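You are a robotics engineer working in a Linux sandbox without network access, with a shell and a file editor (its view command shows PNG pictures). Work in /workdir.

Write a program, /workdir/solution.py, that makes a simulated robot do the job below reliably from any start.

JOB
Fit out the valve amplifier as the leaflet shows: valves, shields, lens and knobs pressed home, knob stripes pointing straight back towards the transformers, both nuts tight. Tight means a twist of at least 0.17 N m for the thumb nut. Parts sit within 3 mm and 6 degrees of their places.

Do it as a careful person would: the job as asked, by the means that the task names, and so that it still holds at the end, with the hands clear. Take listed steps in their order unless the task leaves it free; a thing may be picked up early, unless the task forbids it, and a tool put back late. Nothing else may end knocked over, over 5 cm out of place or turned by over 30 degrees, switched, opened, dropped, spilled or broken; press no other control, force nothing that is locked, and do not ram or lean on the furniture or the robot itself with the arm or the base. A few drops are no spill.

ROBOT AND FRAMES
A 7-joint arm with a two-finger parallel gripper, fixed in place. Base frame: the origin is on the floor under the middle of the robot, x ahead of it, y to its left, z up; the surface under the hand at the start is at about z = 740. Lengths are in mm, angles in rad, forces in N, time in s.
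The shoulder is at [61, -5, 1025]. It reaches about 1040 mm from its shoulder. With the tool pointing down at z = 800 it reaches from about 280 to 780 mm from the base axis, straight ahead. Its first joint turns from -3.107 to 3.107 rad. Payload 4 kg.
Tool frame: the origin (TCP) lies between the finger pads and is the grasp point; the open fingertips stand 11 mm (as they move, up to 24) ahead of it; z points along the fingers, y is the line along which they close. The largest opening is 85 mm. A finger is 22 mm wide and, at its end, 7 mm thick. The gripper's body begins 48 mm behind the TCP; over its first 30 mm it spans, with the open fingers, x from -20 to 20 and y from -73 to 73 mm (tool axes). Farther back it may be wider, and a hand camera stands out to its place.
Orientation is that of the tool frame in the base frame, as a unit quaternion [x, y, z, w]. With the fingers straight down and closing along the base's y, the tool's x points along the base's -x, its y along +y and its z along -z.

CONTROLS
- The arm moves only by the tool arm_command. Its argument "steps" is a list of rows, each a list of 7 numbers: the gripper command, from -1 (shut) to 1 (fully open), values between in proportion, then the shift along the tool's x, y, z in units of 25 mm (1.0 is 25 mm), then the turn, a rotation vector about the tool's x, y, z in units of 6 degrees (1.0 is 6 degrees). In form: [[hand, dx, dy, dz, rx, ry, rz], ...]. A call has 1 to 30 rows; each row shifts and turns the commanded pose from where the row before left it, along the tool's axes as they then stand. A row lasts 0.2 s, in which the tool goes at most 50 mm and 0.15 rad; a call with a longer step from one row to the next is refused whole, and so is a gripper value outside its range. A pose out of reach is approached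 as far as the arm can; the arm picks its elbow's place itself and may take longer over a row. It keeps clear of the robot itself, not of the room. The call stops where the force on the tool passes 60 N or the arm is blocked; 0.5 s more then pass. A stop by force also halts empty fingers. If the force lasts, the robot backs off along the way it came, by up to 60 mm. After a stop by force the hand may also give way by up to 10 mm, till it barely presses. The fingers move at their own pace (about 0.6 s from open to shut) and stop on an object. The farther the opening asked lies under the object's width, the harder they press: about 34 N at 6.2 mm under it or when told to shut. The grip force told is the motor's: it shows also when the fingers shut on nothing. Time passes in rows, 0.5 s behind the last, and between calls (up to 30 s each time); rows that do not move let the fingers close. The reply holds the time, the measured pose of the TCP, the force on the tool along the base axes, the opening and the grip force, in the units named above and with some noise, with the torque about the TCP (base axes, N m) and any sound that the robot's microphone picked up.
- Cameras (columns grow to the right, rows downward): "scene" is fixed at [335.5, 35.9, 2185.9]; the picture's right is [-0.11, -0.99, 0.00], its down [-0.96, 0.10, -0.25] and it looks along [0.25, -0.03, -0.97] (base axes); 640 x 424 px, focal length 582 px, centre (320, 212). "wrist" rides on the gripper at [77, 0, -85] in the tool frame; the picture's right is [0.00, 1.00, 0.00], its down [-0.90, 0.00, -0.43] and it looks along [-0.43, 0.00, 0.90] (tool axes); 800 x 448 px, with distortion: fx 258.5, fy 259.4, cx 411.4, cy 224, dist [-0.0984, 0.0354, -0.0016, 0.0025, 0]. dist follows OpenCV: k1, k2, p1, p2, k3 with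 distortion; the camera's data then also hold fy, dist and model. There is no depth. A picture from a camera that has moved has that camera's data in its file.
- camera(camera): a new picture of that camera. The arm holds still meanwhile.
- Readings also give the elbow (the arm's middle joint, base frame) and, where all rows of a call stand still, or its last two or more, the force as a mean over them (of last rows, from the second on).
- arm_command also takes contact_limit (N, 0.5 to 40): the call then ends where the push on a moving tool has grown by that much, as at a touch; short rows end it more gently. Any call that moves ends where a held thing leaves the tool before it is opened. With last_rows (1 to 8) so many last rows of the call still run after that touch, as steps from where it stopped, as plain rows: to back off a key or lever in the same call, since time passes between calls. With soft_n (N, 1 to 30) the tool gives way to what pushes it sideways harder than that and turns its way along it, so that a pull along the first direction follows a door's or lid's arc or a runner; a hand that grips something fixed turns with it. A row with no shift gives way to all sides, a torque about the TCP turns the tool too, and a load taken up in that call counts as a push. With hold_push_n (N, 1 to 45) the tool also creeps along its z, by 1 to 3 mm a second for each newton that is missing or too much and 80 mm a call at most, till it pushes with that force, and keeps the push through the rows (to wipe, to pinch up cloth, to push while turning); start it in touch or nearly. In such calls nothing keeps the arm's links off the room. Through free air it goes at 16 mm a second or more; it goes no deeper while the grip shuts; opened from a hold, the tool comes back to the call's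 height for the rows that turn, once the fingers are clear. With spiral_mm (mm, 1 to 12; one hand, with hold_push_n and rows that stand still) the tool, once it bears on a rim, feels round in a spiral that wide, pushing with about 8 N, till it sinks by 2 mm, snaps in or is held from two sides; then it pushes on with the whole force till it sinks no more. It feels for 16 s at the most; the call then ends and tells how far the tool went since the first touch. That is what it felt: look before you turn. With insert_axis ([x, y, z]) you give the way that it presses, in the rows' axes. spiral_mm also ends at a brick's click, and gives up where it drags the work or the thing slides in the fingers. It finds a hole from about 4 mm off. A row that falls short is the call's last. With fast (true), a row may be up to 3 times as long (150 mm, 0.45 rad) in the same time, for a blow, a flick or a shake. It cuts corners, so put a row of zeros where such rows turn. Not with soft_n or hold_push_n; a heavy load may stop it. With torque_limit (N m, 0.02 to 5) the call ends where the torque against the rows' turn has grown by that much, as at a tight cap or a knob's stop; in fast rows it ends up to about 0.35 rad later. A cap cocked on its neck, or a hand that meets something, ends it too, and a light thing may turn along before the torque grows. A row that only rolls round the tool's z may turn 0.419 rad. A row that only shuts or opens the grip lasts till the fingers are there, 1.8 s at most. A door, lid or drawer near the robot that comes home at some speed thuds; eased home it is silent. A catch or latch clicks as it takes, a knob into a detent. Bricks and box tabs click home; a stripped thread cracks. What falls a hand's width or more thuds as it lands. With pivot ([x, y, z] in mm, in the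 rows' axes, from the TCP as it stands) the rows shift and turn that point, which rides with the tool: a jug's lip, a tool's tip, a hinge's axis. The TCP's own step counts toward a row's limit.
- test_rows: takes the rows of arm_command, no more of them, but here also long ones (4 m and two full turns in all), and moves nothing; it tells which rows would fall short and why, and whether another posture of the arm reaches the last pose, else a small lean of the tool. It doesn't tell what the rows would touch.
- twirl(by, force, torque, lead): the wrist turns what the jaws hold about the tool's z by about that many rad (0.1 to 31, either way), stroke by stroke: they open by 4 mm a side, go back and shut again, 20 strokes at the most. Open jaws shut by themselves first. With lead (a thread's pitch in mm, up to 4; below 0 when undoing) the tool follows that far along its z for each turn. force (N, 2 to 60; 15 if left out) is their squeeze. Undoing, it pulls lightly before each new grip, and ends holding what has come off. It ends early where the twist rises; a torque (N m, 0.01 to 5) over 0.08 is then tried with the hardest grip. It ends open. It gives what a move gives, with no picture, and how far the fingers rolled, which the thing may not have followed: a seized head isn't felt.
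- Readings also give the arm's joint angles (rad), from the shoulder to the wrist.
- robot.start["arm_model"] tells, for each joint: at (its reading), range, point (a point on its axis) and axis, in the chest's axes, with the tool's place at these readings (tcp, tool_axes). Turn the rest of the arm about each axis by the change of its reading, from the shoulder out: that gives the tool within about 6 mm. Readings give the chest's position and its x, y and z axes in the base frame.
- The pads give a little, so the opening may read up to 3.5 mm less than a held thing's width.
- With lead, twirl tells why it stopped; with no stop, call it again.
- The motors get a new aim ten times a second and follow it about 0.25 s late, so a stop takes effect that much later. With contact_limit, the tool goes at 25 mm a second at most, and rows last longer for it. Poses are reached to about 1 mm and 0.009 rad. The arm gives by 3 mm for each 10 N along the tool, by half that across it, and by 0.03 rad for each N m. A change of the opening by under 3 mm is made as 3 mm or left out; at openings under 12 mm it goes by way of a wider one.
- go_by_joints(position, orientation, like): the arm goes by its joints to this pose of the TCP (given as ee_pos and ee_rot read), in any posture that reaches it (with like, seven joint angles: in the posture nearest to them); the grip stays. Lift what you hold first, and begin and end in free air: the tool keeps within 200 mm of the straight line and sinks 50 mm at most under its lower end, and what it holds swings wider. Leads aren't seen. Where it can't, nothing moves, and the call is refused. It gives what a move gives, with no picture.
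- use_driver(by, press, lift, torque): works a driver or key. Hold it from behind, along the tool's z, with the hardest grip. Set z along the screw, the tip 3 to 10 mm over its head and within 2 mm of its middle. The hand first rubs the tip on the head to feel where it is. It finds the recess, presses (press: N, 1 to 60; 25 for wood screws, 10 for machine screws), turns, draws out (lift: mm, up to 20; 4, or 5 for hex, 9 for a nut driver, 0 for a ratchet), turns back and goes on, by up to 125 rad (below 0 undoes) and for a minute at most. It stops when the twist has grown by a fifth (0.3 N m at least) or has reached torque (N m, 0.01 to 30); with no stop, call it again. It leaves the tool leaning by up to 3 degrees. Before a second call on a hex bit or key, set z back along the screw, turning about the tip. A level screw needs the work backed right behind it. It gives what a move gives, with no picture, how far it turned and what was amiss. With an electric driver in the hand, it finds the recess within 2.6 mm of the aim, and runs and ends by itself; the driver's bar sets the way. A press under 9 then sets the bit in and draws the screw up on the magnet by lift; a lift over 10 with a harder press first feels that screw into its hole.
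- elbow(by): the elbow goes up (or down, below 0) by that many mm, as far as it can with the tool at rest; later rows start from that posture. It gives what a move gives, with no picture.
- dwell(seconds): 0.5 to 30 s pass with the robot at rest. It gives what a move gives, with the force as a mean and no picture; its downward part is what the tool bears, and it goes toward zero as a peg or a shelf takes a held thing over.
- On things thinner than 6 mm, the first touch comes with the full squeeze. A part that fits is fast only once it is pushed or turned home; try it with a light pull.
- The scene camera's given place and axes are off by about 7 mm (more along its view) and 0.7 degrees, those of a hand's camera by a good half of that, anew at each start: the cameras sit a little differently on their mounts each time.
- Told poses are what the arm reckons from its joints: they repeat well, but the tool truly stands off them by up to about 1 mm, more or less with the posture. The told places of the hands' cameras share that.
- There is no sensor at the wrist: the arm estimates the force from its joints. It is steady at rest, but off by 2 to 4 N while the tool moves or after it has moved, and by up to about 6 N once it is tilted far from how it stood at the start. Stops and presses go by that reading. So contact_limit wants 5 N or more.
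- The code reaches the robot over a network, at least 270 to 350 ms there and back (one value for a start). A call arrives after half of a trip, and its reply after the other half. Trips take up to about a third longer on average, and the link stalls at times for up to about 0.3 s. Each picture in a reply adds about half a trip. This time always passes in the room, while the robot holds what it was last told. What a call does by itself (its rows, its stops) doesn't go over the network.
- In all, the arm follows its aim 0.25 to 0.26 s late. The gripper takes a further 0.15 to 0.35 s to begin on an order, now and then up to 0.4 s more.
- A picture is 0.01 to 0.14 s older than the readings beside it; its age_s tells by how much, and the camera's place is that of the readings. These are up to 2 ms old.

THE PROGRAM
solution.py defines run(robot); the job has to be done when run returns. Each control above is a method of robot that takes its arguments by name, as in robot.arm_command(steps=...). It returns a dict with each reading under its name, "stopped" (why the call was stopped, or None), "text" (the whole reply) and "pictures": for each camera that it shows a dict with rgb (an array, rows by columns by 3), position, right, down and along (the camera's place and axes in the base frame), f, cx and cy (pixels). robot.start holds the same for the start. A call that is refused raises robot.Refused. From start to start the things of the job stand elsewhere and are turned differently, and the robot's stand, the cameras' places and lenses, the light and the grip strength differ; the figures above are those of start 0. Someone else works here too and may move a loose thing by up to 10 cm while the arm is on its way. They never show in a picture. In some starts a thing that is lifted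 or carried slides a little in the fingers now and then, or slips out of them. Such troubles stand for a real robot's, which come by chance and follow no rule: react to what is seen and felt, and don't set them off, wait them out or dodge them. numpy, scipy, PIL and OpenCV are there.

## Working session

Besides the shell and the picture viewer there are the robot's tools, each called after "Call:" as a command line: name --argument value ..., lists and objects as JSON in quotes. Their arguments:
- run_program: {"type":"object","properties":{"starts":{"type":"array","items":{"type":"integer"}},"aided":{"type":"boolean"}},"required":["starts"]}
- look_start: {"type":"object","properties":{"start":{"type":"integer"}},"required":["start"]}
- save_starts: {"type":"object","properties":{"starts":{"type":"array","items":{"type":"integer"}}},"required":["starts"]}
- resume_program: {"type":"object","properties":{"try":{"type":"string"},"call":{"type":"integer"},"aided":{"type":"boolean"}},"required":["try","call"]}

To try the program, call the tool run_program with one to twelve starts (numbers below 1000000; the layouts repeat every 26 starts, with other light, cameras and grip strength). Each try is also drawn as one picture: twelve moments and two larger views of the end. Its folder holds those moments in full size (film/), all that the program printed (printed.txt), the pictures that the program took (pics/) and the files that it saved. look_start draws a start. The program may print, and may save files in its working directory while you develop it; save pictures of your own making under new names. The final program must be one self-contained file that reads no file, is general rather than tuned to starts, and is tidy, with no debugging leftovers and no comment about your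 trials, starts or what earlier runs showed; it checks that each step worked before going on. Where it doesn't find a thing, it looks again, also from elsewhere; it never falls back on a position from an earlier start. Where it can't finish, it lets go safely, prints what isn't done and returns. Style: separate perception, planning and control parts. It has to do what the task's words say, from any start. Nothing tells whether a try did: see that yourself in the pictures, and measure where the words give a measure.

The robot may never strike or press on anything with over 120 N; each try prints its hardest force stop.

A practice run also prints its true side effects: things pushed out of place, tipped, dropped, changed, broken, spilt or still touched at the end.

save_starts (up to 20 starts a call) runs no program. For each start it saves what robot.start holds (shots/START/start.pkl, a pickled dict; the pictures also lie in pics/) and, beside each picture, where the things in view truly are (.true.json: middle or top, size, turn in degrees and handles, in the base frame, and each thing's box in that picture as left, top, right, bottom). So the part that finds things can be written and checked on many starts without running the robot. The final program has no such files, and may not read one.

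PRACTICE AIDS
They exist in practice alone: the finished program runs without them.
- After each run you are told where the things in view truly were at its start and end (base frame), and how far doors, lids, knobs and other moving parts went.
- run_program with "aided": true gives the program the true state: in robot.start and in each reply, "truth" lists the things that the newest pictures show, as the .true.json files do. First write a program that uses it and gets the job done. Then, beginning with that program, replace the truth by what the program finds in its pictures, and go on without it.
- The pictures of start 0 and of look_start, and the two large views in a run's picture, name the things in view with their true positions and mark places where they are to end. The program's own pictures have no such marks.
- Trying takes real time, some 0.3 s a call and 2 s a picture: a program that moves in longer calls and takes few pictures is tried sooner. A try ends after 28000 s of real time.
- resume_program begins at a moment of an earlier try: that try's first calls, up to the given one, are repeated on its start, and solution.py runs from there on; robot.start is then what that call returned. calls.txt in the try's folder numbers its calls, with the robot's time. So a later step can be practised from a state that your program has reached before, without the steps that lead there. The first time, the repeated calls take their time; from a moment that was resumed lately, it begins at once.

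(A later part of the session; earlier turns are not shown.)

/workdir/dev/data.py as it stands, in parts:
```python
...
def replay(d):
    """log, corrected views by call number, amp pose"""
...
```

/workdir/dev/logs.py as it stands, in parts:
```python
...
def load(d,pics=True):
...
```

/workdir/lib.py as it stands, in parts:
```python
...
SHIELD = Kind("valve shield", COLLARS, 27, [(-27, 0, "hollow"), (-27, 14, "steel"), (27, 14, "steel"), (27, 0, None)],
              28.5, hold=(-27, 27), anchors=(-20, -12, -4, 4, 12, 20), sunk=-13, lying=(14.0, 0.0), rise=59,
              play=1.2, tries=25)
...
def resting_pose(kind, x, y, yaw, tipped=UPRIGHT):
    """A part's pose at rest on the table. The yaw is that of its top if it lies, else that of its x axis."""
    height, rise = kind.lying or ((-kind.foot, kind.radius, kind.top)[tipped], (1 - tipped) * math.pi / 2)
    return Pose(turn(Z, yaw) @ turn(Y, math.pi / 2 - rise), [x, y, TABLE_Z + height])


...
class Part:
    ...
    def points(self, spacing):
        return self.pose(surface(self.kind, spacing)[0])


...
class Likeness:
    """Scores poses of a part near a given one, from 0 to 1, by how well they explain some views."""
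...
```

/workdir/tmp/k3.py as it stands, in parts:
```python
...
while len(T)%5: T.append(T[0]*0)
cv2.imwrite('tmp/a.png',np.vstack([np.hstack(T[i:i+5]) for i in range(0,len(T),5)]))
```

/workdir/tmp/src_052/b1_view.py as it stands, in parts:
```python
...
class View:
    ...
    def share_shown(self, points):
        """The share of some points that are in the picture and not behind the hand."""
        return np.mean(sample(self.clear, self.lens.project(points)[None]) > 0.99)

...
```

```bash
cd /workdir && export OMP_NUM_THREADS=1 && cat > tmp/h5.py <<'E'
import sys; sys.path.insert(0,"/workdir")
from dev.data import *
d=sys.argv[1]; lo,hi=map(int,sys.argv[2:4])
L=load(d,False)
for n,name,a,r in L:
    if isinstance(r,dict) and lo<=n<=hi and name!='camera':
        R=Rotation.from_quat(r['ee_rot']).as_matrix()
        s=f"{name[:6]} {np.round(r['ee_pos'],1)} z{R[:,2].round(2)} y{R[:,1].round(2)} gap {r['finger_gap']} F{r['wrist_force']} q{np.round(r['joint angles'],2)} {(r.get('stopped') or '')[:70]}"
        print(n,s)
E
sed -n 1,16p runs/053_start21/say.txt; python tmp/h5.py runs/053_start21 86 110; sed -n 1,200p src/c1_kin.py; cat src/c4_looks.py
```

```text
39 valve shield (-75, -42) shove [973. 240.] 0 0
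43   seen 0.72 moved 1.8 1 None
49   shoved [-0.3 -0.3  5.2]
64 valve shield (-75, -42) shove [972. 237.] 0 0
68   seen 0.66 moved 1.1 2 None
74   shoved [0.1 0.4 5.8]
89 valve shield (-75, -42) shove [980. 256.] 0 0
94   seen 0.00 moved 0.0 0 None
97   no route [ 0.5  1.2  0.1  0.5  1.   0.7 -1.3] [-0.1  0.7 -0.7  1.7  1.8  0.4 -1.5]
97   no route [ 0.5  1.2  0.1  0.5  1.   0.7 -1.3] [ 0.1  0.7  0.1  1.7 -2.2  0.6  2. ]
99 valve shield (-75, -42) shove [980. 256.] 0 0
104   seen 0.00 moved 0.0 0 None
107   no route [ 0.5  1.2  0.1  0.5  1.   0.7 -1.3] [-0.1  0.7 -0.7  1.7  1.8  0.4 -1.5]
107   no route [ 0.5  1.2  0.1  0.5  1.   0.7 -1.3] [ 0.1  0.7  0.1  1.7 -2.2  0.6  2. ]
109 valve shield (-75, -42) shove [980. 256.] 0 0
114   seen 0.00 moved 0.0 0 None
87 go_by_ [588.5 185.1 827.6] z[ 0.21  0.16 -0.96] y[ 0.3  -0.95 -0.1 ] gap 85.3 F[0.8, 0.6, 0.2] q[ 0.28  0.68 -0.    1.69 -0.19  0.53  0.18] 
88 go_by_ [731.7 275.3 976.1] z[ 0.85  0.01 -0.52] y[ 0.23 -0.9   0.37] gap 85.3 F[1.1, 0.2, 0.0] q[ 0.57  0.68 -0.03  1.66  1.81  0.52 -1.72] 
90 go_by_ [962.4 278.7 999.7] z[ 0.91 -0.18 -0.37] y[-0.19 -0.98  0.  ] gap 85.3 F[-0.1, 0.6, 1.4] q[ 0.51  1.22  0.09  0.52  1.09  0.67 -1.36] 
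92 arm_co [ 962.3  278.7 1000. ] z[ 0.91 -0.18 -0.37] y[-0.19 -0.98  0.  ] gap 39.7 F[0.0, 0.5, 1.3] q[ 0.51  1.22  0.09  0.52  1.09  0.67 -1.36] 
93 arm_co [967.6 282.4 851.5] z[ 0.91 -0.19 -0.38] y[-0.2  -0.98  0.  ] gap 39.7 F[0.8, 0.3, 0.4] q[ 0.54  1.45  0.22  0.46  1.13  0.6  -1.6 ] 
95 arm_co [968.1 282.4 851.5] z[ 0.91 -0.19 -0.38] y[-0.2  -0.98  0.  ] gap 39.7 F[1.2, 0.4, 0.5] q[ 0.54  1.45  0.22  0.46  1.13  0.6  -1.59] 
96 arm_co [ 962.4  278.6 1001. ] z[ 0.91 -0.18 -0.37] y[-0.2  -0.98 -0.01] gap 39.7 F[1.4, 0.5, -0.2] q[ 0.52  1.22  0.13  0.51  1.03  0.67 -1.34] 
97 arm_co [ 962.6  278.1 1000.2] z[ 0.91 -0.19 -0.38] y[-0.2  -0.98 -0.  ] gap 84.8 F[1.1, 0.3, -0.3] q[ 0.52  1.22  0.13  0.51  1.03  0.67 -1.34] 
98 go_by_ [731.  281.2 976.5] z[ 0.86  0.02 -0.5 ] y[ 0.23 -0.9   0.37] gap 84.8 F[0.8, 1.3, 0.8] q[ 0.57  0.68 -0.04  1.66  1.87  0.53 -1.77] 
100 go_by_ [962.2 279.7 999.8] z[ 0.91 -0.19 -0.37] y[-0.2  -0.98  0.01] gap 84.8 F[0.0, 1.2, 0.7] q[ 0.52  1.23  0.09  0.51  1.07  0.68 -1.34] 
102 arm_co [961.9 279.3 999.8] z[ 0.91 -0.18 -0.38] y[-0.2  -0.98 -0.  ] gap 40.0 F[-0.6, 0.2, 0.8] q[ 0.52  1.22  0.1   0.52  1.07  0.68 -1.35] 
103 arm_co [968.8 282.7 852.8] z[ 0.91 -0.18 -0.37] y[-0.2  -0.98 -0.  ] gap 40.0 F[0.6, 1.2, 1.3] q[ 0.55  1.45  0.25  0.48  1.13  0.58 -1.62] 
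105 arm_co [968.8 282.2 851.6] z[ 0.91 -0.18 -0.37] y[-0.2  -0.98 -0.  ] gap 40.0 F[0.3, 1.6, 0.8] q[ 0.54  1.45  0.24  0.48  1.13  0.58 -1.62] 
106 arm_co [ 962.3  279.8 1000.8] z[ 0.91 -0.18 -0.37] y[-0.2  -0.98  0.  ] gap 40.0 F[1.3, 1.5, 0.5] q[ 0.52  1.22  0.14  0.51  1.02  0.67 -1.33] 
107 arm_co [ 962.4  279.6 1000.2] z[ 0.91 -0.18 -0.37] y[-0.2  -0.98 -0.  ] gap 84.8 F[1.4, 1.8, 0.8] q[ 0.52  1.23  0.14  0.51  1.02  0.67 -1.33] 
108 go_by_ [730.4 282.3 976.4] z[ 0.86  0.02 -0.51] y[ 0.23 -0.9   0.36] gap 84.8 F[1.5, 0.4, 0.6] q[ 0.59  0.68 -0.02  1.66  1.85  0.52 -1.77] 
110 go_by_ [962.3 279.7 999.5] z[ 0.91 -0.18 -0.38] y[-0.2  -0.98 -0.  ] gap 84.8 F[0.2, 0.5, 0.3] q[ 0.51  1.23  0.08  0.51  1.08  0.68 -1.34] 

# ======================================================================================
# Planning
# ======================================================================================


def euler_zyz(R):
    """Both sets of (roll, bend, roll) angles of a stack of rotations."""
    first = np.arctan2(R[:, 1, 2], R[:, 0, 2])
    rest = turn(Z, -first) @ R
    bend = np.arctan2(rest[:, 0, 2], rest[:, 2, 2])
    last = np.arctan2(rest[:, 1, 0], rest[:, 1, 1])
    return (np.column_stack([first, bend, last]),
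            np.column_stack([wrap(first + math.pi), -bend, wrap(last + math.pi)]))


class Kinematics:
    """The arm's postures, from the model that the robot gives of itself."""

    SWIVELS = np.radians(np.arange(-50, 51, 5.0))

    def __init__(self, start):
        model = start["arm_model"]
        chest = Pose(np.array(start["chest axes"]).T, start["chest position"])
        self.at = np.array(model["at"])
        self.low, self.high = np.array(model["range"]).T
        self.points = chest(model["point"])
        self.axes = unit(np.array(model["axis"]) @ chest.R.T)
        tool_axes = np.array(model["tool_axes"]) @ chest.R.T
        self.tool = Pose(axes_from(tool_axes[2], tool_axes[0]), chest(model["tcp"]))
        (tcp,), (R,), (joints,), (axes,) = self.forward(np.zeros(7))
        self.shoulder = np.append(joints[0, :2], joints[1, 2])
        self.upper, self.fore, self.hand = np.diff([joints[1, 2], joints[3, 2], joints[5, 2], tcp[2]])
        self.root = axes_from(Z, np.cross(axes[1], Z))
        self.flange = self.root.T @ R
        self.reach = self.upper + self.fore - 6

    def forward(self, q):
        """Tool positions, tool rotations, joint points and joint axes for a stack of postures."""
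        q = np.atleast_2d(q)
        R, shift = np.tile(np.eye(3), (len(q), 1, 1)), np.zeros((len(q), 3))
        joints, axes = [], []
        for j in range(7):
            joints.append(R @ self.points[j] + shift)
            axes.append(R @ self.axes[j])
            R = R @ turn(self.axes[j], q[:, j] - self.at[j])
            shift = joints[-1] - R @ self.points[j]
        return R @ self.tool.p + shift, R @ self.tool.R, np.stack(joints, 1), np.stack(axes, 1)

    def stretch(self, p, z):
        """Distance from the shoulder to the wrist for tool positions p and tool axes z."""
        return np.linalg.norm(p - self.hand * z - self.shoulder, axis=-1)

    def postures(self, pose):
        """Postures that reach a pose, and how awkward each one is."""
        span = pose.p - self.hand * pose.axis - self.shoulder
        d = np.linalg.norm(span)
        if not 260 < d < self.reach:
            return np.zeros((0, 7)), np.zeros(0)
        up, side, along = axes_from(span, Z).T
        rise = math.acos((self.upper ** 2 + d ** 2 - self.fore ** 2) / (2 * self.upper * d))
        lean = np.outer(np.cos(self.SWIVELS), up) + np.outer(np.sin(self.SWIVELS), side)
        upper = math.cos(rise) * along + math.sin(rise) * lean
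        hinge = unit(np.cross(upper, span))
        bend = math.acos((d ** 2 - self.upper ** 2 - self.fore ** 2) / (2 * self.upper * self.fore))
        frames = np.stack([np.cross(hinge, upper), hinge, upper], -1)
        one, other = euler_zyz(self.root.T @ frames)
        shoulder = np.where(np.abs(one[:, 2:]) < np.abs(other[:, 2:]), one, other) * [1, 1, -1]
        wrists = euler_zyz((frames @ turn(Y, bend)).transpose(0, 2, 1) @ pose.R @ self.flange.T)
        q = np.vstack([np.column_stack([shoulder, np.full(len(upper), bend), wrist * [-1, 1, -1]])
                       for wrist in wrists])
        room = np.minimum(q - self.low, self.high - q)
        cost = (1.2 * np.tile(self.SWIVELS, 2) ** 2 + 0.3 * q[:, 2] ** 2 + 0.12 * q[:, 4] ** 2
                + 12 * np.sum(np.maximum(0.4 - room, 0) ** 2, axis=1) + 6 * np.maximum(q[:, 3] - 1.95, 0) ** 2
                + 8 * np.maximum(0.5 - q[:, 5], 0) ** 2 + 30 * np.maximum(0.15 - q[:, 1], 0) ** 2)
        allowed = (room.min(axis=1) > 0.1) & (q[:, 5] > -0.4)
        return q[allowed], cost[allowed]

    def posture(self, pose, near=None, keenness=1.0):
        """The best posture for a pose and its cost, or (None, inf)."""
        q, cost = self.postures(pose)
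        if not len(q):
            return None, math.inf
        if near is not None:
            cost = cost + keenness * (0.15 * np.abs(q - near).max(axis=1) + 0.02 * np.abs(q - near).sum(axis=1))
        best = cost.argmin()
        return q[best], cost[best]



# ---- Where to look from ----


def camera_pose(eye, look, up):
    """The tool's pose that has the hand camera at eye; up is where the top of its picture points."""
    return Pose(axes_from(look, np.cross(look, up)), eye) @ CAMERA_ON_HAND.inverse()


def look_outward(angle, radius, height, tilt):
    outward = heading(angle)
    return camera_pose(outward * radius + height * Z, outward * tilt - Z, outward)


def overview_poses():
    """Poses from which to look for the amplifier, the likeliest first."""
    return [look_outward(math.radians(angle), 520, 1200, tilt)
            for tilt in (0.09, 0.3) for angle in (-15, 25, -55, 65, -95, 105)]


def overview_of(point):
    """A pose that shows a spot from high up, clear of the fingers."""
    outward = heading(bearing(point))
    eye = outward * np.clip(np.linalg.norm(point[:2]) - 60, 450, 600) + 1200 * Z
    return camera_pose(eye, point - 110 * outward - eye, outward)


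def calibration_poses(amp, spin):
    """Poses that show the deck from all round."""
    outward = heading(bearing(amp.p))
    for roll, tilt in ((-100, 25), (-50, 10), (50, 10), (120, 20)):
        up, look = turn(Z, math.radians(roll) + spin) @ outward, unit(outward * math.tan(math.radians(tilt)) - Z)
        pose = camera_pose(amp.p - outward * 20 - up * 50 - look * 265, look, up)
        yield pose.shifted(max(950 - pose.p[2], 0) * Z)


def survey_poses(amp, spin):
    """Poses that show the whole table round the amplifier."""
    rings = ((430, -0.05, (-36, 0, 36)), (570, 0, (45, 15, -15, -45)),
             (min(720, np.linalg.norm(amp.p[:2]) + 130), 0.2, (-42, -21, 0, 21, 42)))
    near_edge = [heading(bearing(amp.p) + spin + angle) for angle in (0.4, -0.4)]
    return ([camera_pose(380 * outward + 1080 * Z, -Z, np.cross(Z, outward)) for outward in near_edge]
            + [look_outward(bearing(amp.p) + math.radians(angle) + spin, radius, 1080, tilt)
               for radius, tilt, angles in rings for angle in angles])


def poses_over(point):
    """Poses that show a spot on the table from above, from three sides; the fingers hide another patch in each."""
    outward = heading(bearing(point))
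    for side, back, short in ((0, 0, 100), (-0.17, 60, 0), (0.17, 60, 50)):
        eye = heading(bearing(point) + side) * np.clip(np.linalg.norm(point[:2]) - back, 430, 760) + 1080 * Z
        yield camera_pose(eye, point - short * outward - eye, outward)


def deck_poses(amp):
    """Poses that look straight down between the things on the amplifier's deck."""
    return [camera_pose(amp([x, y, 290]), -Z, heading(bearing(amp.p))) for y in (-60, 40) for x in (-130, 0, 130)]


def stand_off(hold, height):
    """The way from the travelling height down to where the tool is this far over a hold, and the rest of it."""
    way = [hold.tool, *hold.way]
    i = next(i for i, pose in enumerate(way) if pose.p[2] > hold.tool.p[2] + height)
    stop = between(way[i - 1], way[i], (hold.tool.p[2] + height - way[i - 1].p[2]) / (way[i].p[2] - way[i - 1].p[2]))
    return way[:i - 1:-1] + [stop]


def probing_lines(tool, kind):
    """A pose of the tool over a part's place, and then others ever farther round it.

    The pads centre a part between them, so the poses spread less that way.
    """
    across = unit(tool.R[:, 1] * [1, 1, 0])
    spots = [(i + j % 2 / 2, 0.8 * j) for i in range(-4, 5) for j in range(-2, 3)]
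    spots.sort(key=lambda spot: math.hypot(spot[0], 1.3 * spot[1]))
    return [tool.shifted(kind.play * (x * np.cross(Z, across) + y * across)) for x, y in spots[:kind.tries]]
```

```bash
cd /workdir && cat src/b2_parts.py
```

```text
# ---- The loose parts ----

LIKELY = 0.45       # the least score at which a part on the bare table counts as seen


def appearance(kind, pose, eye, spacing=1.5):
    """What a part shows to a camera at eye: points in its own frame, their layers of COLOURS and their shares.

    The points are those of its near side, and a band of bare wood round its outline.
    """
    points, normals, areas, colours = surface(kind, spacing)
    eye = pose.inverse()(eye)
    weights = areas * np.sum(normals * unit(eye - points), axis=1) * np.where(colours == "pins", 0.5, 1)
    front = weights > 0
    screen = axes_from(eye, unit([0.3, 0.9, 0.1]))
    depth = np.linalg.norm(eye)
    flat = points @ screen
    corners = cv2.convexHull((flat[:, :2] * depth / (depth - flat[:, 2:])).astype(np.float32))[:, 0]
    corners = np.vstack([corners, corners[:1]])
    along = np.append(0, np.cumsum(np.linalg.norm(np.diff(corners, axis=0), axis=1)))
    stops = np.arange(0, along[-1], spacing)
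    outline = np.column_stack([np.interp(stops, along, corners[:, i]) for i in range(2)])
    outward = unit(np.roll(outline, -1, 0) - np.roll(outline, 1, 0))[:, ::-1] * [1, -1]
    band = np.vstack([outline + outward * gap for gap in (1.2, 2.7, 4.2)]) @ screen[:, :2].T
    layers = [COLOURS.index(colour) for colour in colours[front]] + [0] * len(band)
    shares = np.zeros((len(layers), 2))
    shares[:-len(band), 0], shares[-len(band):, 1] = weights[front] / weights[front].sum(), 1 / len(band)
    return np.vstack([points[front], band]), np.array(layers), shares


def agreement(fits, shares):
    """One score from 0 to 1 out of the colour fits of a part's body and of the band round it."""
    body, band = (fits @ shares).T
    return body * (0.2 + 0.8 * band)


class Likeness:
    """Scores poses of a part near a given one, from 0 to 1, by how well they explain some views."""

    def __init__(self, kind, pose, views):
        self.looks = []
        for view in views:
            points, layers, shares = appearance(kind, pose, view.lens.pose.p, 2.0 if kind.radius > 14 else 1.3)
            seen = sample(view.clear, view.lens.project(pose(points))[None])[0] > 0.99
            if shares[seen].sum(axis=0).min() > 0.4:
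                self.looks.append((view, points[seen], layers[seen], shares[seen] / shares[seen].sum(axis=0)))

    def __call__(self, poses):
        scores = [agreement(view.colour_at(np.stack([pose(points) for pose in poses]), layers), shares)
                  for view, points, layers, shares in self.looks]
        return np.mean(scores, axis=0) if scores else np.zeros(len(poses))


def climb(score, pose, shifts, turns, steps):
    """Improves a pose by shifts along some directions and turns about some axes (given in rad per mm)."""
    moves = [(shift, np.zeros(3)) for shift in shifts] + [(np.zeros(3), axis) for axis in turns]
    moves = np.array(moves).reshape(-1, 6)
    for step in steps:
        trials = [pose.turned(move[3:], pose.p).shifted(move[:3]) for move in np.vstack([moves, -moves]) * step]
        here, *others = score([pose] + trials)
        ahead, behind = np.reshape(others, (2, -1))
        amounts = np.clip(0.5 * (ahead - behind) / np.maximum(2 * here - ahead - behind, 1e-4), -1, 1)
        move = amounts * step @ moves
        pose = pose.turned(move[3:], pose.p).shifted(move[:3])
    return pose


def fit_part(kind, pose, views, free=False, rough=4.0):
    """The part that fits the views best near a pose: at rest on its support, or else free in space."""
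    lever = GUARD_HALF_LENGTH / 2 if kind is GUARD else max(kind.top * 0.7, 15)
    along = heading(Part(kind, pose).yaw)
    shifts, turns = [along, np.cross(Z, along)], [Z / lever] if kind.long or Part(kind, pose).lies else []
    if free:
        shifts, turns = list(pose.R.T), list(pose.R.T[:3 if kind is GUARD else 2] / lever)
    elif kind.long:
        runs = rough * np.arange(-7, 8)
        scores = Likeness(kind, pose, views)([pose.shifted(run * along) for run in runs])
        pose = pose.shifted(runs[np.argmax(scores - np.abs(runs) / 1000)] * along)
    for steps in ((rough, rough, rough * 0.6, 2), (1.5, 1.0, 1.0)):
        likeness = Likeness(kind, pose, views)
        pose = climb(likeness, pose, shifts, turns, steps)
    return Part(kind, pose, likeness([pose])[0])


def best_views(point, views, count, clear_sight):
    """The views that show a point largest and most from above."""
    def quality(view):
        ray = view.lens.pose.p - point
        return unit(ray)[2] ** 2 / np.linalg.norm(ray)

    rim = point + 25 * np.array([[X, -X, Y, -Y]])
    usable = (view for view in sorted(views, key=quality, reverse=True)
              if sample(view.clear, view.lens.project(rim)).min() > 0.99 and clear_sight(point, view.lens.pose.p))
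    return list(itertools.islice(usable, count))


def mosaic(views, points, images, screens=()):
    """The views' images blended over a grid of points, each where it is seen most from above.

    Screens are point sets whose hulls may block the sight.
    """
    total, weights = 0.0, 1e-9
    for view in views:
        pixels, clear = view.lens.project(points), view.clear.copy()
        for screen in screens:
            view.cover(clear, screen, 0)
        ray = view.lens.pose.p - points
        distance = np.linalg.norm(ray, axis=-1)
        weight = (sample(clear, pixels) > 0.99) * (ray[..., 2] / distance) ** 16 * (300 / distance) ** 2
        weight = weight.astype(np.float32)
        total += weight * np.array([sample(image, pixels) for image in images(view)])
        weights = weights + weight
    return total / weights


def resting_models(kinds, floor):
    """For each kind, the poses in which a part may rest on a floor, over the origin."""
    def yaws(kind):
        return degrees_range(172.5, 15) if kind.lying else degrees_range(88.5, 3) if kind is GUARD else [0.0]

    lift = (floor - TABLE_Z) * Z
    return {kind: [resting_pose(kind, 0, 0, yaw).shifted(lift) for yaw in yaws(kind)] for kind in kinds}


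def propose(views, models, centre, half, screens, trust, step=2.5):
    """Rough parts, posed like the models of their kinds, that show in a level square round a centre.

    Trust weighs points from 0 to 1.
    """
    grid = plane_grid(Pose(np.eye(3), centre), half, half, step)
    layers = mosaic(views, grid.astype(np.float32), lambda view: np.split(view.colours, len(COLOURS)), screens) / 255
    solid = (cv2.blur(layers[1:].max(axis=0), (3, 3)) > 0.45).astype(np.uint8)
    solid &= 1 - cv2.morphologyEx(solid, cv2.MORPH_OPEN, np.ones((round(90 / step),) * 2, np.uint8))
    seeds = np.flatnonzero(solid * trust(grid))
    places = grid.reshape(-1, 3)[seeds]
    for kind, poses in models.items():
        scores = []
        for pose in poses:
            points, layer, shares = appearance(kind, pose, pose.p + 1e4 * Z, 7.0 if kind is GUARD else 4.0)
            x, y = np.round(pose(points)[:, :2] / step).astype(int).T
            offsets = (layer * len(grid) + y) * len(grid) + x
            scores.append(np.concatenate([agreement(layers.take(some[:, None] + offsets, mode="clip"), shares)
                                          for some in np.array_split(seeds, 16)]))
        best, which = np.max(scores, axis=0) * trust(places), np.argmax(scores, axis=0)
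        for _ in range(len(kind.places) + 4):
            if not len(best) or best.max() < 0.35:
                break
            i = best.argmax()
            yield Part(kind, poses[which[i]].shifted(places[i] * [1, 1, 0]))
            best[np.linalg.norm(places - places[i], axis=1) < (100 if kind is GUARD else 0.4 * kind.top + 10)] = 0


def end_over_end(pose):
    return pose @ Pose(turn(Y, math.pi), np.zeros(3))


def open_end_evidence(shield, views):
    """Above zero if a shield's seam and its dark mouth are at the end taken as the open one."""
    evidence, heights = 0.0, np.arange(-15, 15.1, 0.5)
    for view in views:
        eye, brightness = view.lens.pose.p, view.tones()[..., 0]
        towards = axes_from(shield.axis, eye - shield.p)
        arc = 14 * turn(Z, np.linspace(-0.8, 0.8, 15))[..., 0] @ towards.T
        light, clear = view.flatten(brightness, shield.p + arc[:, None] + np.outer(heights, shield.axis))
        if clear.all():
            line = light.mean(axis=0)
            dip = (line[:-8] + line[8:]) / 2 - line[4:-4]
            evidence += dip[np.abs(heights[4:-4] + 10) < 2].max() - dip[np.abs(heights[4:-4] - 10) < 2].max()
            end = np.sign((eye - shield.p) @ shield.axis)
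            face = shield(Z * end * SHIELD.top + 8 * turn(Z, degrees_range(170, 20))[..., 0])
            facing = unit(eye - face.mean(axis=0)) @ shield.axis * end
            darkness = -0.75 - np.median(view.flatten(brightness, face[None])[0])
            evidence -= 0.15 * end * np.clip(darkness, -0.3 * ramp(facing, 0.35, 0.55), 0.4 * ramp(facing, 0.1, 0.25))
    return evidence


def stripe_pose(knob, view, spread=174):
    """A knob's pose with its x axis along the stripe on its top, which is sought within so many degrees; or None.

    Only narrow bright things count, as a broad sheen may lie across the top.
    """
    def stripe(x, y):
        return ramp(np.abs(y), 1.5, 0.9) * ramp(x, -0.3, 0.3), (np.hypot(x, y) < 9.7) & (np.abs(y) < 5.5) & (x > -5)

    top = knob.shifted(knob.axis * KNOB.top)
    for half, yaws in ((15, degrees_range(spread, 6)), (11.5, degrees_range(6, 0.5))):
        light, _ = view.flatten(view.rgb.mean(axis=2), plane_grid(top, half, half, 0.25))
        score, top = slide_and_turn(cv2.morphologyEx(light, cv2.MORPH_TOPHAT, disc(10)), top, 0.25, stripe, 10, yaws)
    return Pose(top.R, knob.p) if score > 0.69 else None


def swung_pose(rectifier, line, view):
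    """The held rectifier's pose if its orange base shows that it has swung about the line between the pads; or None."""
    red, green, blue = cv2.split(cv2.blur(view.rgb.astype(np.float32), (3, 3)) + 4)
    orange = cv2.morphologyEx(np.uint8((red > 1.75 * green) & (green > 1.2 * blue)), cv2.MORPH_CLOSE, np.ones((1, 15)))
    points, _, _, colours = surface(RECTIFIER, 3.0)
    base, bulb = points[colours == "orange"], points[colours == "glass"]

    def fit(angle, slide):
        pose = rectifier.turned(line * angle, rectifier(np.mean(RECTIFIER.hold) * Z)) @ Pose(np.eye(3), slide * Z)
        drawn = np.zeros_like(orange)
        view.cover(drawn, pose(base), 1)
        near = cv2.dilate(drawn, np.ones((41, 41)))
        if pose.inverse()(view.lens.pose.p)[2] > base[:, 2].max():
            view.cover(drawn, pose(bulb), 0)
        return Part(RECTIFIER, pose, np.sum(orange & drawn) / (np.sum(orange & near | drawn) + 1))

    fits = [max((fit(angle, slide) for slide in (-3, 0, 3)), key=lambda part: part.score)
            for angle in (0, *degrees_range(84, 4))]
    best = max(fits, key=lambda part: part.score)
    return best.pose if best.score > max(fits[0].score + 0.07, 0.3) else None


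def come_to_rest(part, supports):
    """A part's pose once it has sunk down where it is: flat on the table, or borne by what is under it."""
    kind = part.kind
    pose = resting_pose(kind, *part.pose.p[:2], part.yaw, part.tipped)

    def depths(pose):
        points = Part(kind, pose).points(2.0)
        return supports.at(points) - points[:, 2]

    if np.count_nonzero(depths(pose) > 3) < 10:
        return pose
    across = np.cross(Z, heading(part.yaw))
    sloping = [pose.turned(across * angle, pose.p) for angle in degrees_range(28 * kind.long, 0.5)]
    return min((pose.shifted(depths(pose).max() * Z) for pose in sloping), key=lambda pose: pose.p[2])


def examine_guard(pose, views, first_pose):
    """Fits the guard: on its rest if it is where it first lay, else at the likeliest height and slope."""
    def fit(height, slope):
        flat = resting_pose(GUARD, *pose.p[:2], bearing(pose.R[:, 0]))
        return fit_part(GUARD, flat @ Pose(turn(Y, slope), height * Z), views)

    on_rest = fit(GUARD_REST_HEIGHT, 0)
    if not first_pose or np.linalg.norm(np.abs(first_pose.inverse()(on_rest.pose(100 * X))) - 100 * X) < 10:
        return on_rest
    return max(on_rest, fit(0, 0), fit(5, 0), fit(9, 0.07), fit(9, -0.07), key=lambda part: part.score)


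def fit_resting(kind, pose, views, supports):
    """Fits a part on whatever bears it."""
    part = fit_part(kind, pose, views)
    for _ in range(2):
        pose = come_to_rest(part, supports)
        if abs(pose.p[2] - part.pose.p[2]) > 1 or angle_between(pose.axis, part.pose.axis) > 0.03:
            part = fit_part(kind, pose, views)
    return part


def examine_lying(kind, pose, views, supports):
    """Fits a valve or a shield, and settles which way round it lies."""
    part = fit_resting(kind, pose, views, supports)
    if kind is SMALL:
        part = max(part, fit_part(kind, end_over_end(part.pose), views), key=lambda part: part.score)
    if kind is SHIELD and open_end_evidence(part.pose, views) < -0.005:
        part = fit_part(kind, end_over_end(part.pose), views, rough=1.5)
    return part


def bore_evidence(part, views):
    """How much darker a standing part's upper face is in its middle than farther out, as a logarithm.

    The lens is judged in red alone, in which its dome is as bright as the table.
    """
    rings = part.pose.p + part.kind.top * Z + np.multiply.outer([1.2, 6.5], turn(Z, degrees_range(170, 20))[..., 0])
    lights = np.log([view.flatten(view.rgb, rings)[0] + 8 for view in views])[..., :1 if part.kind is LENS else 3]
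    middle, outer = lights.mean(axis=(0, 3))
    return np.median(outer) - middle.mean()


def examine_standing(known, views, supports):
    """Fits a nut, a knob or the lens, which may have fallen on its side or on its head.

    Some views hardly tell whether it lies, or which end is its top; then what was known of it decides.
    """
    kind = known.kind

    def fit(near, tipped, yaws=(0,)):
        poses = [come_to_rest(Part(kind, resting_pose(kind, *near.pose.p[:2], known.yaw + yaw, tipped)), supports)
                 for yaw in yaws]
        return fit_resting(kind, max(poses, key=lambda pose: Likeness(kind, pose, views)([pose])[0]), views, supports)

    standing = fit(known, UPRIGHT)
    if standing.score < LIKELY / 2:
        return standing
    lying = fit(standing, ON_SIDE, degrees_range(180, 30)[1:])
    standing = max(standing, fit(lying, UPRIGHT), key=lambda part: part.score)
    on_head = fit(standing, ON_HEAD)
    if bore_evidence(on_head, views) > 0.1:
        standing = on_head
    lying.note = standing.note = (standing.score, lying.score, bore_evidence(on_head, views))
    if lying.score > standing.score + (-0.03 if known.lies else 0.01):
        return replace(lying, pose=end_over_end(lying.pose)) if lying.pose.axis @ known.pose.axis < -0.5 else lying
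    if kind is KNOB and not standing.tipped:
        nearest = min(views, key=lambda view: np.linalg.norm(view.lens.pose.p - standing.pose.p))
        standing.pose = stripe_pose(standing.pose, nearest) or standing.pose
    return standing


def overlap(a, b):
    """True if one part's core runs through the other."""
    def core(part):
        return part.pose.p + np.outer(np.linspace(-1, 1, 24) * part.kind.core, part.spine)

    apart = np.linalg.norm(core(a)[:, None] - core(b), axis=2).min()
    return apart < 0.7 * (a.kind.radius + b.kind.radius)
```

```bash
cd /workdir && cat src/b3_room.py
```

```text
# ---- What else stands on the table ----


def find_rack(views, guess, span, spread):
    """The pose of the valve rack, found by its holes within a span and so many degrees of a guess; or None."""
    def rack_print(x, y):
        holes = np.any([np.hypot(x - a, y - b) < r for a, b, r in RACK_HOLES], axis=0)
        board = (np.abs(x) < RACK_SIZE[0] / 2) & (np.abs(y) < RACK_SIZE[1] / 2)
        return np.where(holes, -1, 0.25 * board), (np.abs(x) < 108) & (np.abs(y) < 63)

    def shade(view):
        light, redness, yellowness = cv2.split(view.tones())
        return [np.where((yellowness > -0.17) & (redness < 0.15), (light - yellowness).clip(-0.6, 0.2), 0)]

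    pose = guess.at_height(TABLE_Z + RACK_SIZE[2])
    for span, step, yaws in ((span, 4.0, degrees_range(spread, 4)), (10, 1.0, degrees_range(4, 0.5))):
        image = mosaic(views, plane_grid(pose, span + 124, span + 124, step), shade)[0]
        score, pose = slide_and_turn(image + 0.01 * np.sin(np.indices(image.shape).sum(axis=0) * 2.0),
                                     pose, step, rack_print, 124, yaws)
    return pose if score > 0.45 else None


def carve(views, amp, points):
    """Where on a level grid space may be filled: no view looks through it at bare wood or at the amplifier."""
    empty = np.zeros(points.shape[:2], bool)
    chassis = amp(loft_points([(z, -164, 164, -114, 114) for z in (0, -DECK_HEIGHT)], 20))
    for view in views:
        bare = view.bare.copy()
        view.cover(bare, chassis, 1)
        values, clear = view.flatten(bare, points)
        empty |= clear & (values > 0)
    return ~empty


def find_leaflet(views, amp):
    """The rough pose of the leaflet's lower edge, found as a wide thing behind the amplifier, or None."""
    def outline(x, y):
        return (y > 0) & (np.abs(x) < LEAFLET_SIZE[0] / 2), (np.abs(x) < 260) & (y > -40) & (y < 70)

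    frame = Pose(turn(Z, bearing(amp.p) - math.pi / 2), [*amp.p[:2], RISER_Z + 6]) @ Pose(np.eye(3), 180 * Y)
    filled = carve(views, amp, plane_grid(frame, 560, 560, 5.0))
    score, pose = slide_and_turn(filled, frame, 5.0, outline, 280, degrees_range(50, 1))
    return pose.shifted(-6 * Z) if score > 0.6 else None


def fit_riser(views, leaflet):
    """The pose of the riser under the leaflet, fitted to the edges of the shadow between its legs."""
    (half, drop), t = RISER_OPENING, np.linspace(0, 1, 30)[:, None]
    legs = [side * half * X - (drop + 3 + 60 * t) * Z for side in (-1, 1)]
    edges = np.vstack([(2 * t - 1) * (half - 9) * X - drop * Z, *legs])
    band = (edges + np.repeat([Z, -X, X], len(t), axis=0) * np.linspace(-4.5, 4.5, 6)[:, None, None]).reshape(-1, 3)
    lights = [np.log(cv2.GaussianBlur(view.rgb.mean(axis=2), (0, 0), 0.6) + 8) for view in views]

    def contrast(poses):
        points, total = np.array([pose(band) for pose in poses]), 0
        for view, light in zip(views, lights):
            values, clear = (layer.reshape(len(poses), 2, 3, -1) for layer in view.flatten(light, points))
            steps = np.diff(values.mean(axis=2), axis=1)[:, 0]
            total += np.sum(steps.clip(-0.4, 0.4) * clear.all(axis=(1, 2)), axis=1)
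        return total

    poses = [leaflet @ Pose(turn(Z, yaw), [x, y, 0])
             for x in range(-28, 29, 4) for y in range(-21, 22, 3) for yaw in degrees_range(4.5, 1.5)]
    return climb(contrast, poses[contrast(poses).argmax()], [X, Y], [Z / half], (2, 2, 1))


class HeightMap:
    """The height of the highest thing over each square millimetre round a centre."""

    HALF = 800

    def __init__(self, centre, heights=None):
        self.centre = centre
        self.heights = np.full((2 * self.HALF + 1,) * 2, TABLE_Z, np.float32) if heights is None else heights
        self.widened = {0: self.heights}

    def copy(self):
        return HeightMap(self.centre, self.heights.copy())

    def grid(self, z, step):
        return plane_grid(Pose(np.eye(3), [*self.centre[:2], z]), self.HALF, self.HALF, step)

    def cells(self, points):
        return tuple(np.clip(points[..., i] - (self.centre[i] - self.HALF - 0.5), 0, 2 * self.HALF).astype(np.int32)
                     for i in (1, 0))

    def at(self, points, margin=0):
        """The greatest height within a margin round each point."""
        if margin not in self.widened:
            known = max(m for m in self.widened if m < margin)
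            kernel = disc(margin - known) if margin < 20 else np.ones((2 * (margin - known) + 1,) * 2, np.uint8)
            self.widened[margin] = cv2.dilate(self.widened[known], kernel)
        return self.widened[margin][self.cells(points)]

    def footprint(self, points, margin=0):
        """The cells under the convex hull of some points, as a window of the map and a mask in it."""
        row, column = self.cells(points)
        top, left = max(row.min() - margin, 0), max(column.min() - margin, 0)
        window = self.heights[top:row.max() + margin + 1, left:column.max() + margin + 1]
        mask = np.zeros(window.shape, np.uint8)
        fill_hull(mask, np.column_stack([column - left, row - top]), 1)
        return window, cv2.dilate(mask, disc(margin)) > 0

    def erase(self, points, margin):
        window, mask = self.footprint(points, margin)
        window[mask] = TABLE_Z

    def add_block(self, pose, x, y, half_x, half_y, height):
        corners = pose([(x + i * half_x, y + j * half_y, height) for i in (-1, 1) for j in (-1, 1)])
        window, mask = self.footprint(corners)
        window[mask] = np.maximum(window[mask], corners[0, 2])

    def add_part(self, part):
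        points = part.points(0.7)
        np.maximum.at(self.heights, self.cells(points), points[:, 2].astype(np.float32))

    def clear_sight(self, point, eye):
        """True if nothing taller than a lying part stands between a point and a camera."""
        ray = point + np.outer(np.linspace(0, 1, 60), eye - point)
        ray = ray[ray[:, 2] > point[2] + 38]
        return bool(np.all(self.at(ray) < ray[:, 2]))


@dataclass
class Bench:
    """What is known of the things on the table."""

    amp: Pose
    leaflet: Pose
    riser: Pose
    rack: Pose = None
    guard_rest: Pose = None
    strangers: HeightMap = None                      # things that are no part of the job
    loose: list = field(default_factory=list)
    fitted: dict = field(default_factory=dict)       # by (kind, place)

    def seat(self, kind, place, yaw=0.0):
        return self.amp @ Pose(turn(Z, yaw), [*place, kind.seat])

    def move_amplifier(self, amp):
        """Notes where the amplifier stands if that is clearly elsewhere; what is fitted has gone with it."""
        change, posts = amp @ self.amp.inverse(), self.amp([(*post, 0) for post in POSTS])
        if np.linalg.norm(change(posts) - posts, axis=1).max() > 1.5:
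            self.amp = amp
            for part in self.fitted.values():
                part.pose = change @ part.pose

    def missing(self):
        """The kind of each part whose whereabouts are not known."""
        known = [part.kind for part in [*self.loose, *self.fitted.values()]]
        return [kind for kind in LEAFLET_ORDER for _ in kind.places[known.count(kind):]]

    def on_table(self, points, margin=0):
        """True for points over the stretch of table that is worked on."""
        x, y, _ = np.moveaxis(self.riser.inverse()(points), -1, 0)
        return (np.abs(x) < BENCH_HALF_WIDTH - margin) & (y > margin - BENCH_DEPTH) & (y < WALL_DEPTH - 7 - margin)

    def over_deck(self, points):
        return np.all(np.abs(self.amp.inverse()(points)[..., :2]) < [165, 115], axis=-1)

    def doubt_at(self, points):
        """By how many times a part has to show better at these points than on the bare table."""
        return np.where(self.strangers.at(points) > TABLE_Z, 1.55, 1.0) if self.strangers else 1.0

    def trust_at(self, room, points):
        """From 0 to 1, how well a part that seems to be at these points may be on the table there."""
        return (self.on_table(points, -25) & (room.at(points) < DECK_Z - 5)) / self.doubt_at(points)

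    def believes(self, part):
        """True if a part shows well enough for where it is seen; dark corners of the deck look much like a knob."""
        return part.score > LIKELY * (1.4 if part.on_deck and part.kind is KNOB else self.doubt_at(part.pose.p))

    def screens(self):
        """The riser with the leaflet, and the amplifier, each as points on its outline."""
        width, depth, height = LEAFLET_SIZE
        return [self.riser(loft_points([(-20, -RISER_HALF_WIDTH, RISER_HALF_WIDTH, -10, WALL_DEPTH),
                                        (height, -width / 2, width / 2, depth - 10, depth)], 30)),
                self.amp(loft_points([(z, -160, 160, -110, 110) for z in (0, -20)], 30))]

    def supports(self, on_deck=False):
        """A height map of what a part may lie on: the deck, or else the table and the rack, short of its rim."""
        supports = HeightMap(self.amp.p)
        if on_deck:
            supports.add_block(self.amp, 0, 0, 200, 150, 0)
        elif self.rack:
            supports.add_block(self.rack, 0, 0, RACK_SIZE[0] / 2 - 3, RACK_SIZE[1] / 2 - 3, 0)
        return supports

    def room(self, without=()):
        """A height map of all but the given parts."""
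        room = self.strangers.copy() if self.strangers else HeightMap(self.amp.p)
        room.add_block(self.amp, 0, 0, 162, 112, 0)
        for places, half_x, half_y, height in DECK_BLOCKS:
            for x, y in places:
                room.add_block(self.amp, x, y, half_x, half_y, height)
        width, depth, height = LEAFLET_SIZE
        for y in np.arange(-4, WALL_DEPTH, 4):
            room.add_block(self.leaflet, 0, y + 2, width / 2 + 3, 2, min((y + 8) / depth, 1) * height)
        room.add_block(self.riser, 0, WALL_DEPTH / 2, RISER_HALF_WIDTH, WALL_DEPTH / 2 + RISER_OVERHANG, 2)
        for x in range(-700, 701, 100):
            room.add_block(self.riser, x, WALL_DEPTH + 30, 50, 30, 800)
        if self.rack:
            room.add_block(self.rack, 0, 0, RACK_SIZE[0] / 2, RACK_SIZE[1] / 2, 0)
        for block in GUARD_REST_BLOCKS if self.guard_rest else ():
            room.add_block(self.guard_rest.at_height(TABLE_Z), *block)
        for part in [*self.loose, *self.fitted.values()]:
            if part not in without:
                room.add_part(part)
        return room


class DeckView(View):
    """A view for parts on the amplifier's deck: what is known to stand there is hidden, and the deck counts as wood."""

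    def __init__(self, view, bench):
        self.rgb, self.lens, self.tones, self.clear = view.rgb, view.lens, view.tones, view.clear.copy()
        for places, half_x, half_y, height in [*DECK_BLOCKS, (RINGS, 20, 20, 0)]:
            for x, y in places:
                block = [(z, x - half_x - 1, x + half_x + 1, y - half_y - 1, y + half_y + 1) for z in (0, height)]
                self.cover(self.clear, bench.amp(loft_points(block, 40)), 0)
        for part in bench.fitted.values():
            self.cover(self.clear, part.points(4.0), 0)

    def colours(self):
        light, redness, yellowness = cv2.split(self.tones())
        wood, *others = colour_fits(light, redness, yellowness)
        deck = ramp(light, -0.75, -0.45) * ramp(np.abs(redness + 0.16), 0.14, 0.08)
        cheek = ramp(light, -0.1, -0.3) * ramp(np.abs(redness - 0.05), 0.18, 0.12)
        ground = np.maximum(wood, np.maximum(deck, cheek) * ramp(np.abs(yellowness + 0.18), 0.14, 0.09))
        return (np.vstack([ground] + [fit * (1 - ground) for fit in others]) * 255).astype(np.uint8)


def map_strangers(views, bench, step=5.0):
    """A height map of whatever stands on the table and is none of the known things."""
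    strangers = HeightMap(bench.amp.p)
    standing = bench.on_table(strangers.grid(TABLE_Z, step))
    heights = np.full(standing.shape, TABLE_Z, np.float32)
    for z in TABLE_Z + np.arange(8, 140, 10):
        standing &= carve(views, bench.amp, strangers.grid(z, step))
        heights[standing] = z + 12
    strangers.heights[:] = cv2.resize(heights, strangers.heights.shape, interpolation=cv2.INTER_NEAREST)
    strangers.erase(bench.amp(loft_points([(0, -162, 162, -112, 112)] * 2)), 14)
    for part in bench.loose:
        strangers.erase(part.points(4.0), 20)
    solid = cv2.morphologyEx(strangers.heights, cv2.MORPH_OPEN, np.ones((13, 13), np.uint8))
    return HeightMap(bench.amp.p, cv2.dilate(solid, disc(6)))


def leaning_in_rack(views, bench, room):
    """Rough poses of small valves that stand or lean in the rack's holes."""
    for x, y, _ in RACK_HOLES if bench.rack else ():
        hole = bench.rack([x, y, -4])
        near = best_views(hole, views, 3, room.clear_sight)
        poses = [Pose(R, hole + R[:, 2] * SMALL.top * 0.75)
                 for R in [np.eye(3)] + [turn(Z, yaw) @ turn(Y, 0.42) for yaw in degrees_range(165, 30)]]
        scores = [Likeness(SMALL, pose, near)([pose])[0] for pose in poses]
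        if max(scores) > 0.35:
            yield poses[np.argmax(scores)]


def examine(part, views, bench):
    """A roughly known part as these views show it."""
    if part.kind is GUARD:
        return examine_guard(part.pose, views, bench.guard_rest)
    if part.on_deck:
        views = [DeckView(view, bench) for view in views]
    if not part.kind.lying:
        return examine_standing(part, views, bench.supports(part.on_deck))
    if abs(part.spine[2]) > 0.6:
        return fit_part(part.kind, part.pose, views, free=True, rough=2.5)
    return examine_lying(part.kind, part.pose, views, bench.supports(part.on_deck))


def likeliest(found, wanted, bench):
    """The best of some found parts, as many of each kind as are wanted, and no two in one place."""
    wanted, chosen = list(wanted), []
    for part in sorted(filter(bench.believes, found), key=lambda part: -part.score):
        if part.kind in wanted and not any(overlap(part, other) for other in chosen + bench.loose):
            chosen.append(part)
            wanted.remove(part.kind)
    return chosen


def find_parts(views, bench, wanted, centre, half, expected=()):
    """The likeliest parts of the wanted kinds in a square round a centre, where some may be expected to lie."""
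    room = bench.room()
    trust = functools.partial(bench.trust_at, room)

    def near(pose):
        return best_views(pose.p, views, 4, room.clear_sight)

    level = [*centre[:2], TABLE_Z + 14]
    proposed = propose(views, resting_models(wanted, TABLE_Z), level, half, bench.screens(), trust)
    found = [part for part in (examine(part, near(part.pose), bench) for part in proposed) if trust(part.pose.p)]
    found += [examine(part, near(part.pose), bench) for part in expected]
    if SMALL in wanted:
        found += [fit_part(SMALL, pose, near(pose), free=True) for pose in leaning_in_rack(views, bench, room)]
    return likeliest(found, wanted, bench)


def find_fallen(views, bench, wanted):
    """The likeliest parts of the wanted kinds among what lies on the amplifier's deck."""
    room, wanted = bench.room(), [kind for kind in wanted if kind is not GUARD]
    deck_views = [DeckView(view, bench) for view in views]
    proposed = propose(deck_views, resting_models(wanted, DECK_Z), bench.amp.p + 14 * Z, 230, (), bench.over_deck)
    found = [examine(part, best_views(part.pose.p, views, 4, room.clear_sight), bench) for part in proposed]
    return likeliest(found, wanted, bench)


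def find_on_end(views, bench, wanted):
    """The likeliest valves and shields of the wanted kinds among what stands on its end on the table."""
    room, found = bench.room(), []
    for kind in {kind for kind in wanted if kind.lying}:
        upright = Pose(np.eye(3), (TABLE_Z + kind.top) * Z)
        poses = [upright, end_over_end(upright)] if kind is SHIELD else [upright]
        level = [*bench.amp.p[:2], TABLE_Z + 2 * kind.top - 5]
        for part in propose(views, {kind: poses}, level, 760, bench.screens(), functools.partial(bench.trust_at, room)):
            near = best_views(part.pose.p, views, 4, room.clear_sight)
            found += [fit_part(kind, pose.shifted(part.pose.p * [1, 1, 0]), near) for pose in poses]
    return likeliest(found, wanted, bench)
```

```bash
cd /workdir && export OMP_NUM_THREADS=1 && grep -c "no route" runs/0[345]*/say.txt | grep -v ":0"; grep -h "no route" runs/0[45]*/say.txt | cut -d' ' -f2- | sort | uniq -c | sort -rn | head -20; grep -c "seen 0.00" runs/0[345]*/say.txt | grep -v ":0"; grep -n "def share_shown" -A8 src/b1_view.py; cat > tmp/h6.py <<'E'
import sys; sys.path.insert(0,"/workdir")
from dev.data import *
L,V,amp=replay('runs/053_start21')
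part=Part(SHIELD,resting_pose(SHIELD,980,256,math.radians(-26)))
for n in (91,94):
    v=V[n]; print(v.share_shown(part.points(4.0)),len(Likeness(SHIELD,part.pose,[v]).looks))
ims=[np.where(V[n].clear[...,None]>0,V[n].rgb,V[n].rgb//2+60)[...,::-1] for n in (91,94)]
for im,n in zip(ims,(91,94)):
    pass
cv2.imwrite('tmp/a.png',np.vstack(ims))
E
python tmp/h6.py
```

```text
runs/031_start12/say.txt:1
runs/033_start18/say.txt:2
runs/036_start18/say.txt:2
runs/052_start125/say.txt:2
runs/053_start21/say.txt:22
runs/053_start73/say.txt:6
      8   no route [ 0.5  1.2  0.1  0.5  1.   0.7 -1.3] [-0.1  0.7 -0.7  1.7  1.8  0.4 -1.5]
      8   no route [ 0.5  1.2  0.1  0.5  1.   0.7 -1.3] [ 0.1  0.7  0.1  1.7 -2.2  0.6  2. ]
      3   no route [ 0.5  1.2  0.1  0.5  1.1  0.7 -1.3] [-0.1  0.7 -0.7  1.7  1.8  0.4 -1.5]
      3   no route [ 0.5  1.2  0.1  0.5  1.   0.6 -1.3] [ 0.1  0.7  0.1  1.7 -2.2  0.6  2. ]
      2   no route [ 0.5  1.2  0.1  0.5  1.   0.6 -1.3] [-0.1  0.7 -0.7  1.7  1.8  0.4 -1.6]
      1   no route [ 0.6  1.3  0.1  0.6  1.4  0.7 -1.7] [-0.1  0.7 -0.7  1.7  1.7  0.4 -1.5]
      1   no route [ 0.6  1.3  0.1  0.6  1.4  0.7 -1.7] [ 0.1  0.7  0.1  1.7 -2.2  0.6  2. ]
      1   no route [ 0.5  1.2  0.1  0.5  1.1  0.7 -1.3] [ 0.1  0.7  0.1  1.7 -2.2  0.6  2. ]
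      1   no route [ 0.5  1.2  0.1  0.5  1.   0.7 -1.4] [-0.1  0.7 -0.7  1.7  1.8  0.4 -1.5]
      1   no route [ 0.5  1.2  0.1  0.5  1.   0.7 -1.4] [ 0.1  0.7  0.1  1.7 -2.2  0.6  2. ]
      1   no route [ 0.5  1.2  0.1  0.5  1.   0.6 -1.3] [-0.1  0.7 -0.7  1.7  1.8  0.4 -1.5]
runs/034_start42/say.txt:1
runs/035_start42/say.txt:1
runs/038_start10/say.txt:1
runs/038_start4/say.txt:1
runs/041_start110/say.txt:1
runs/041_start111/say.txt:1
runs/041_start112/say.txt:1
runs/052_start125/say.txt:1
runs/053_start21/say.txt:12
runs/053_start73/say.txt:4
runs/053_start87/say.txt:1
142:    def share_shown(self, points):
143-        """The share of some points that are in the picture and not behind the hand."""
144-        return np.mean(sample(self.clear, self.lens.project(points)[None]) > 0.99)
145-
146-    def flatten(self, image, points):
147-        """An image's values at a grid of points, and where these are in clear view."""
148-        pixels = self.lens.project(points)
149-        return sample(image.astype(np.float32), pixels), sample(self.clear, pixels) > 0.99
150-
0.3 0
0.6025 0
```

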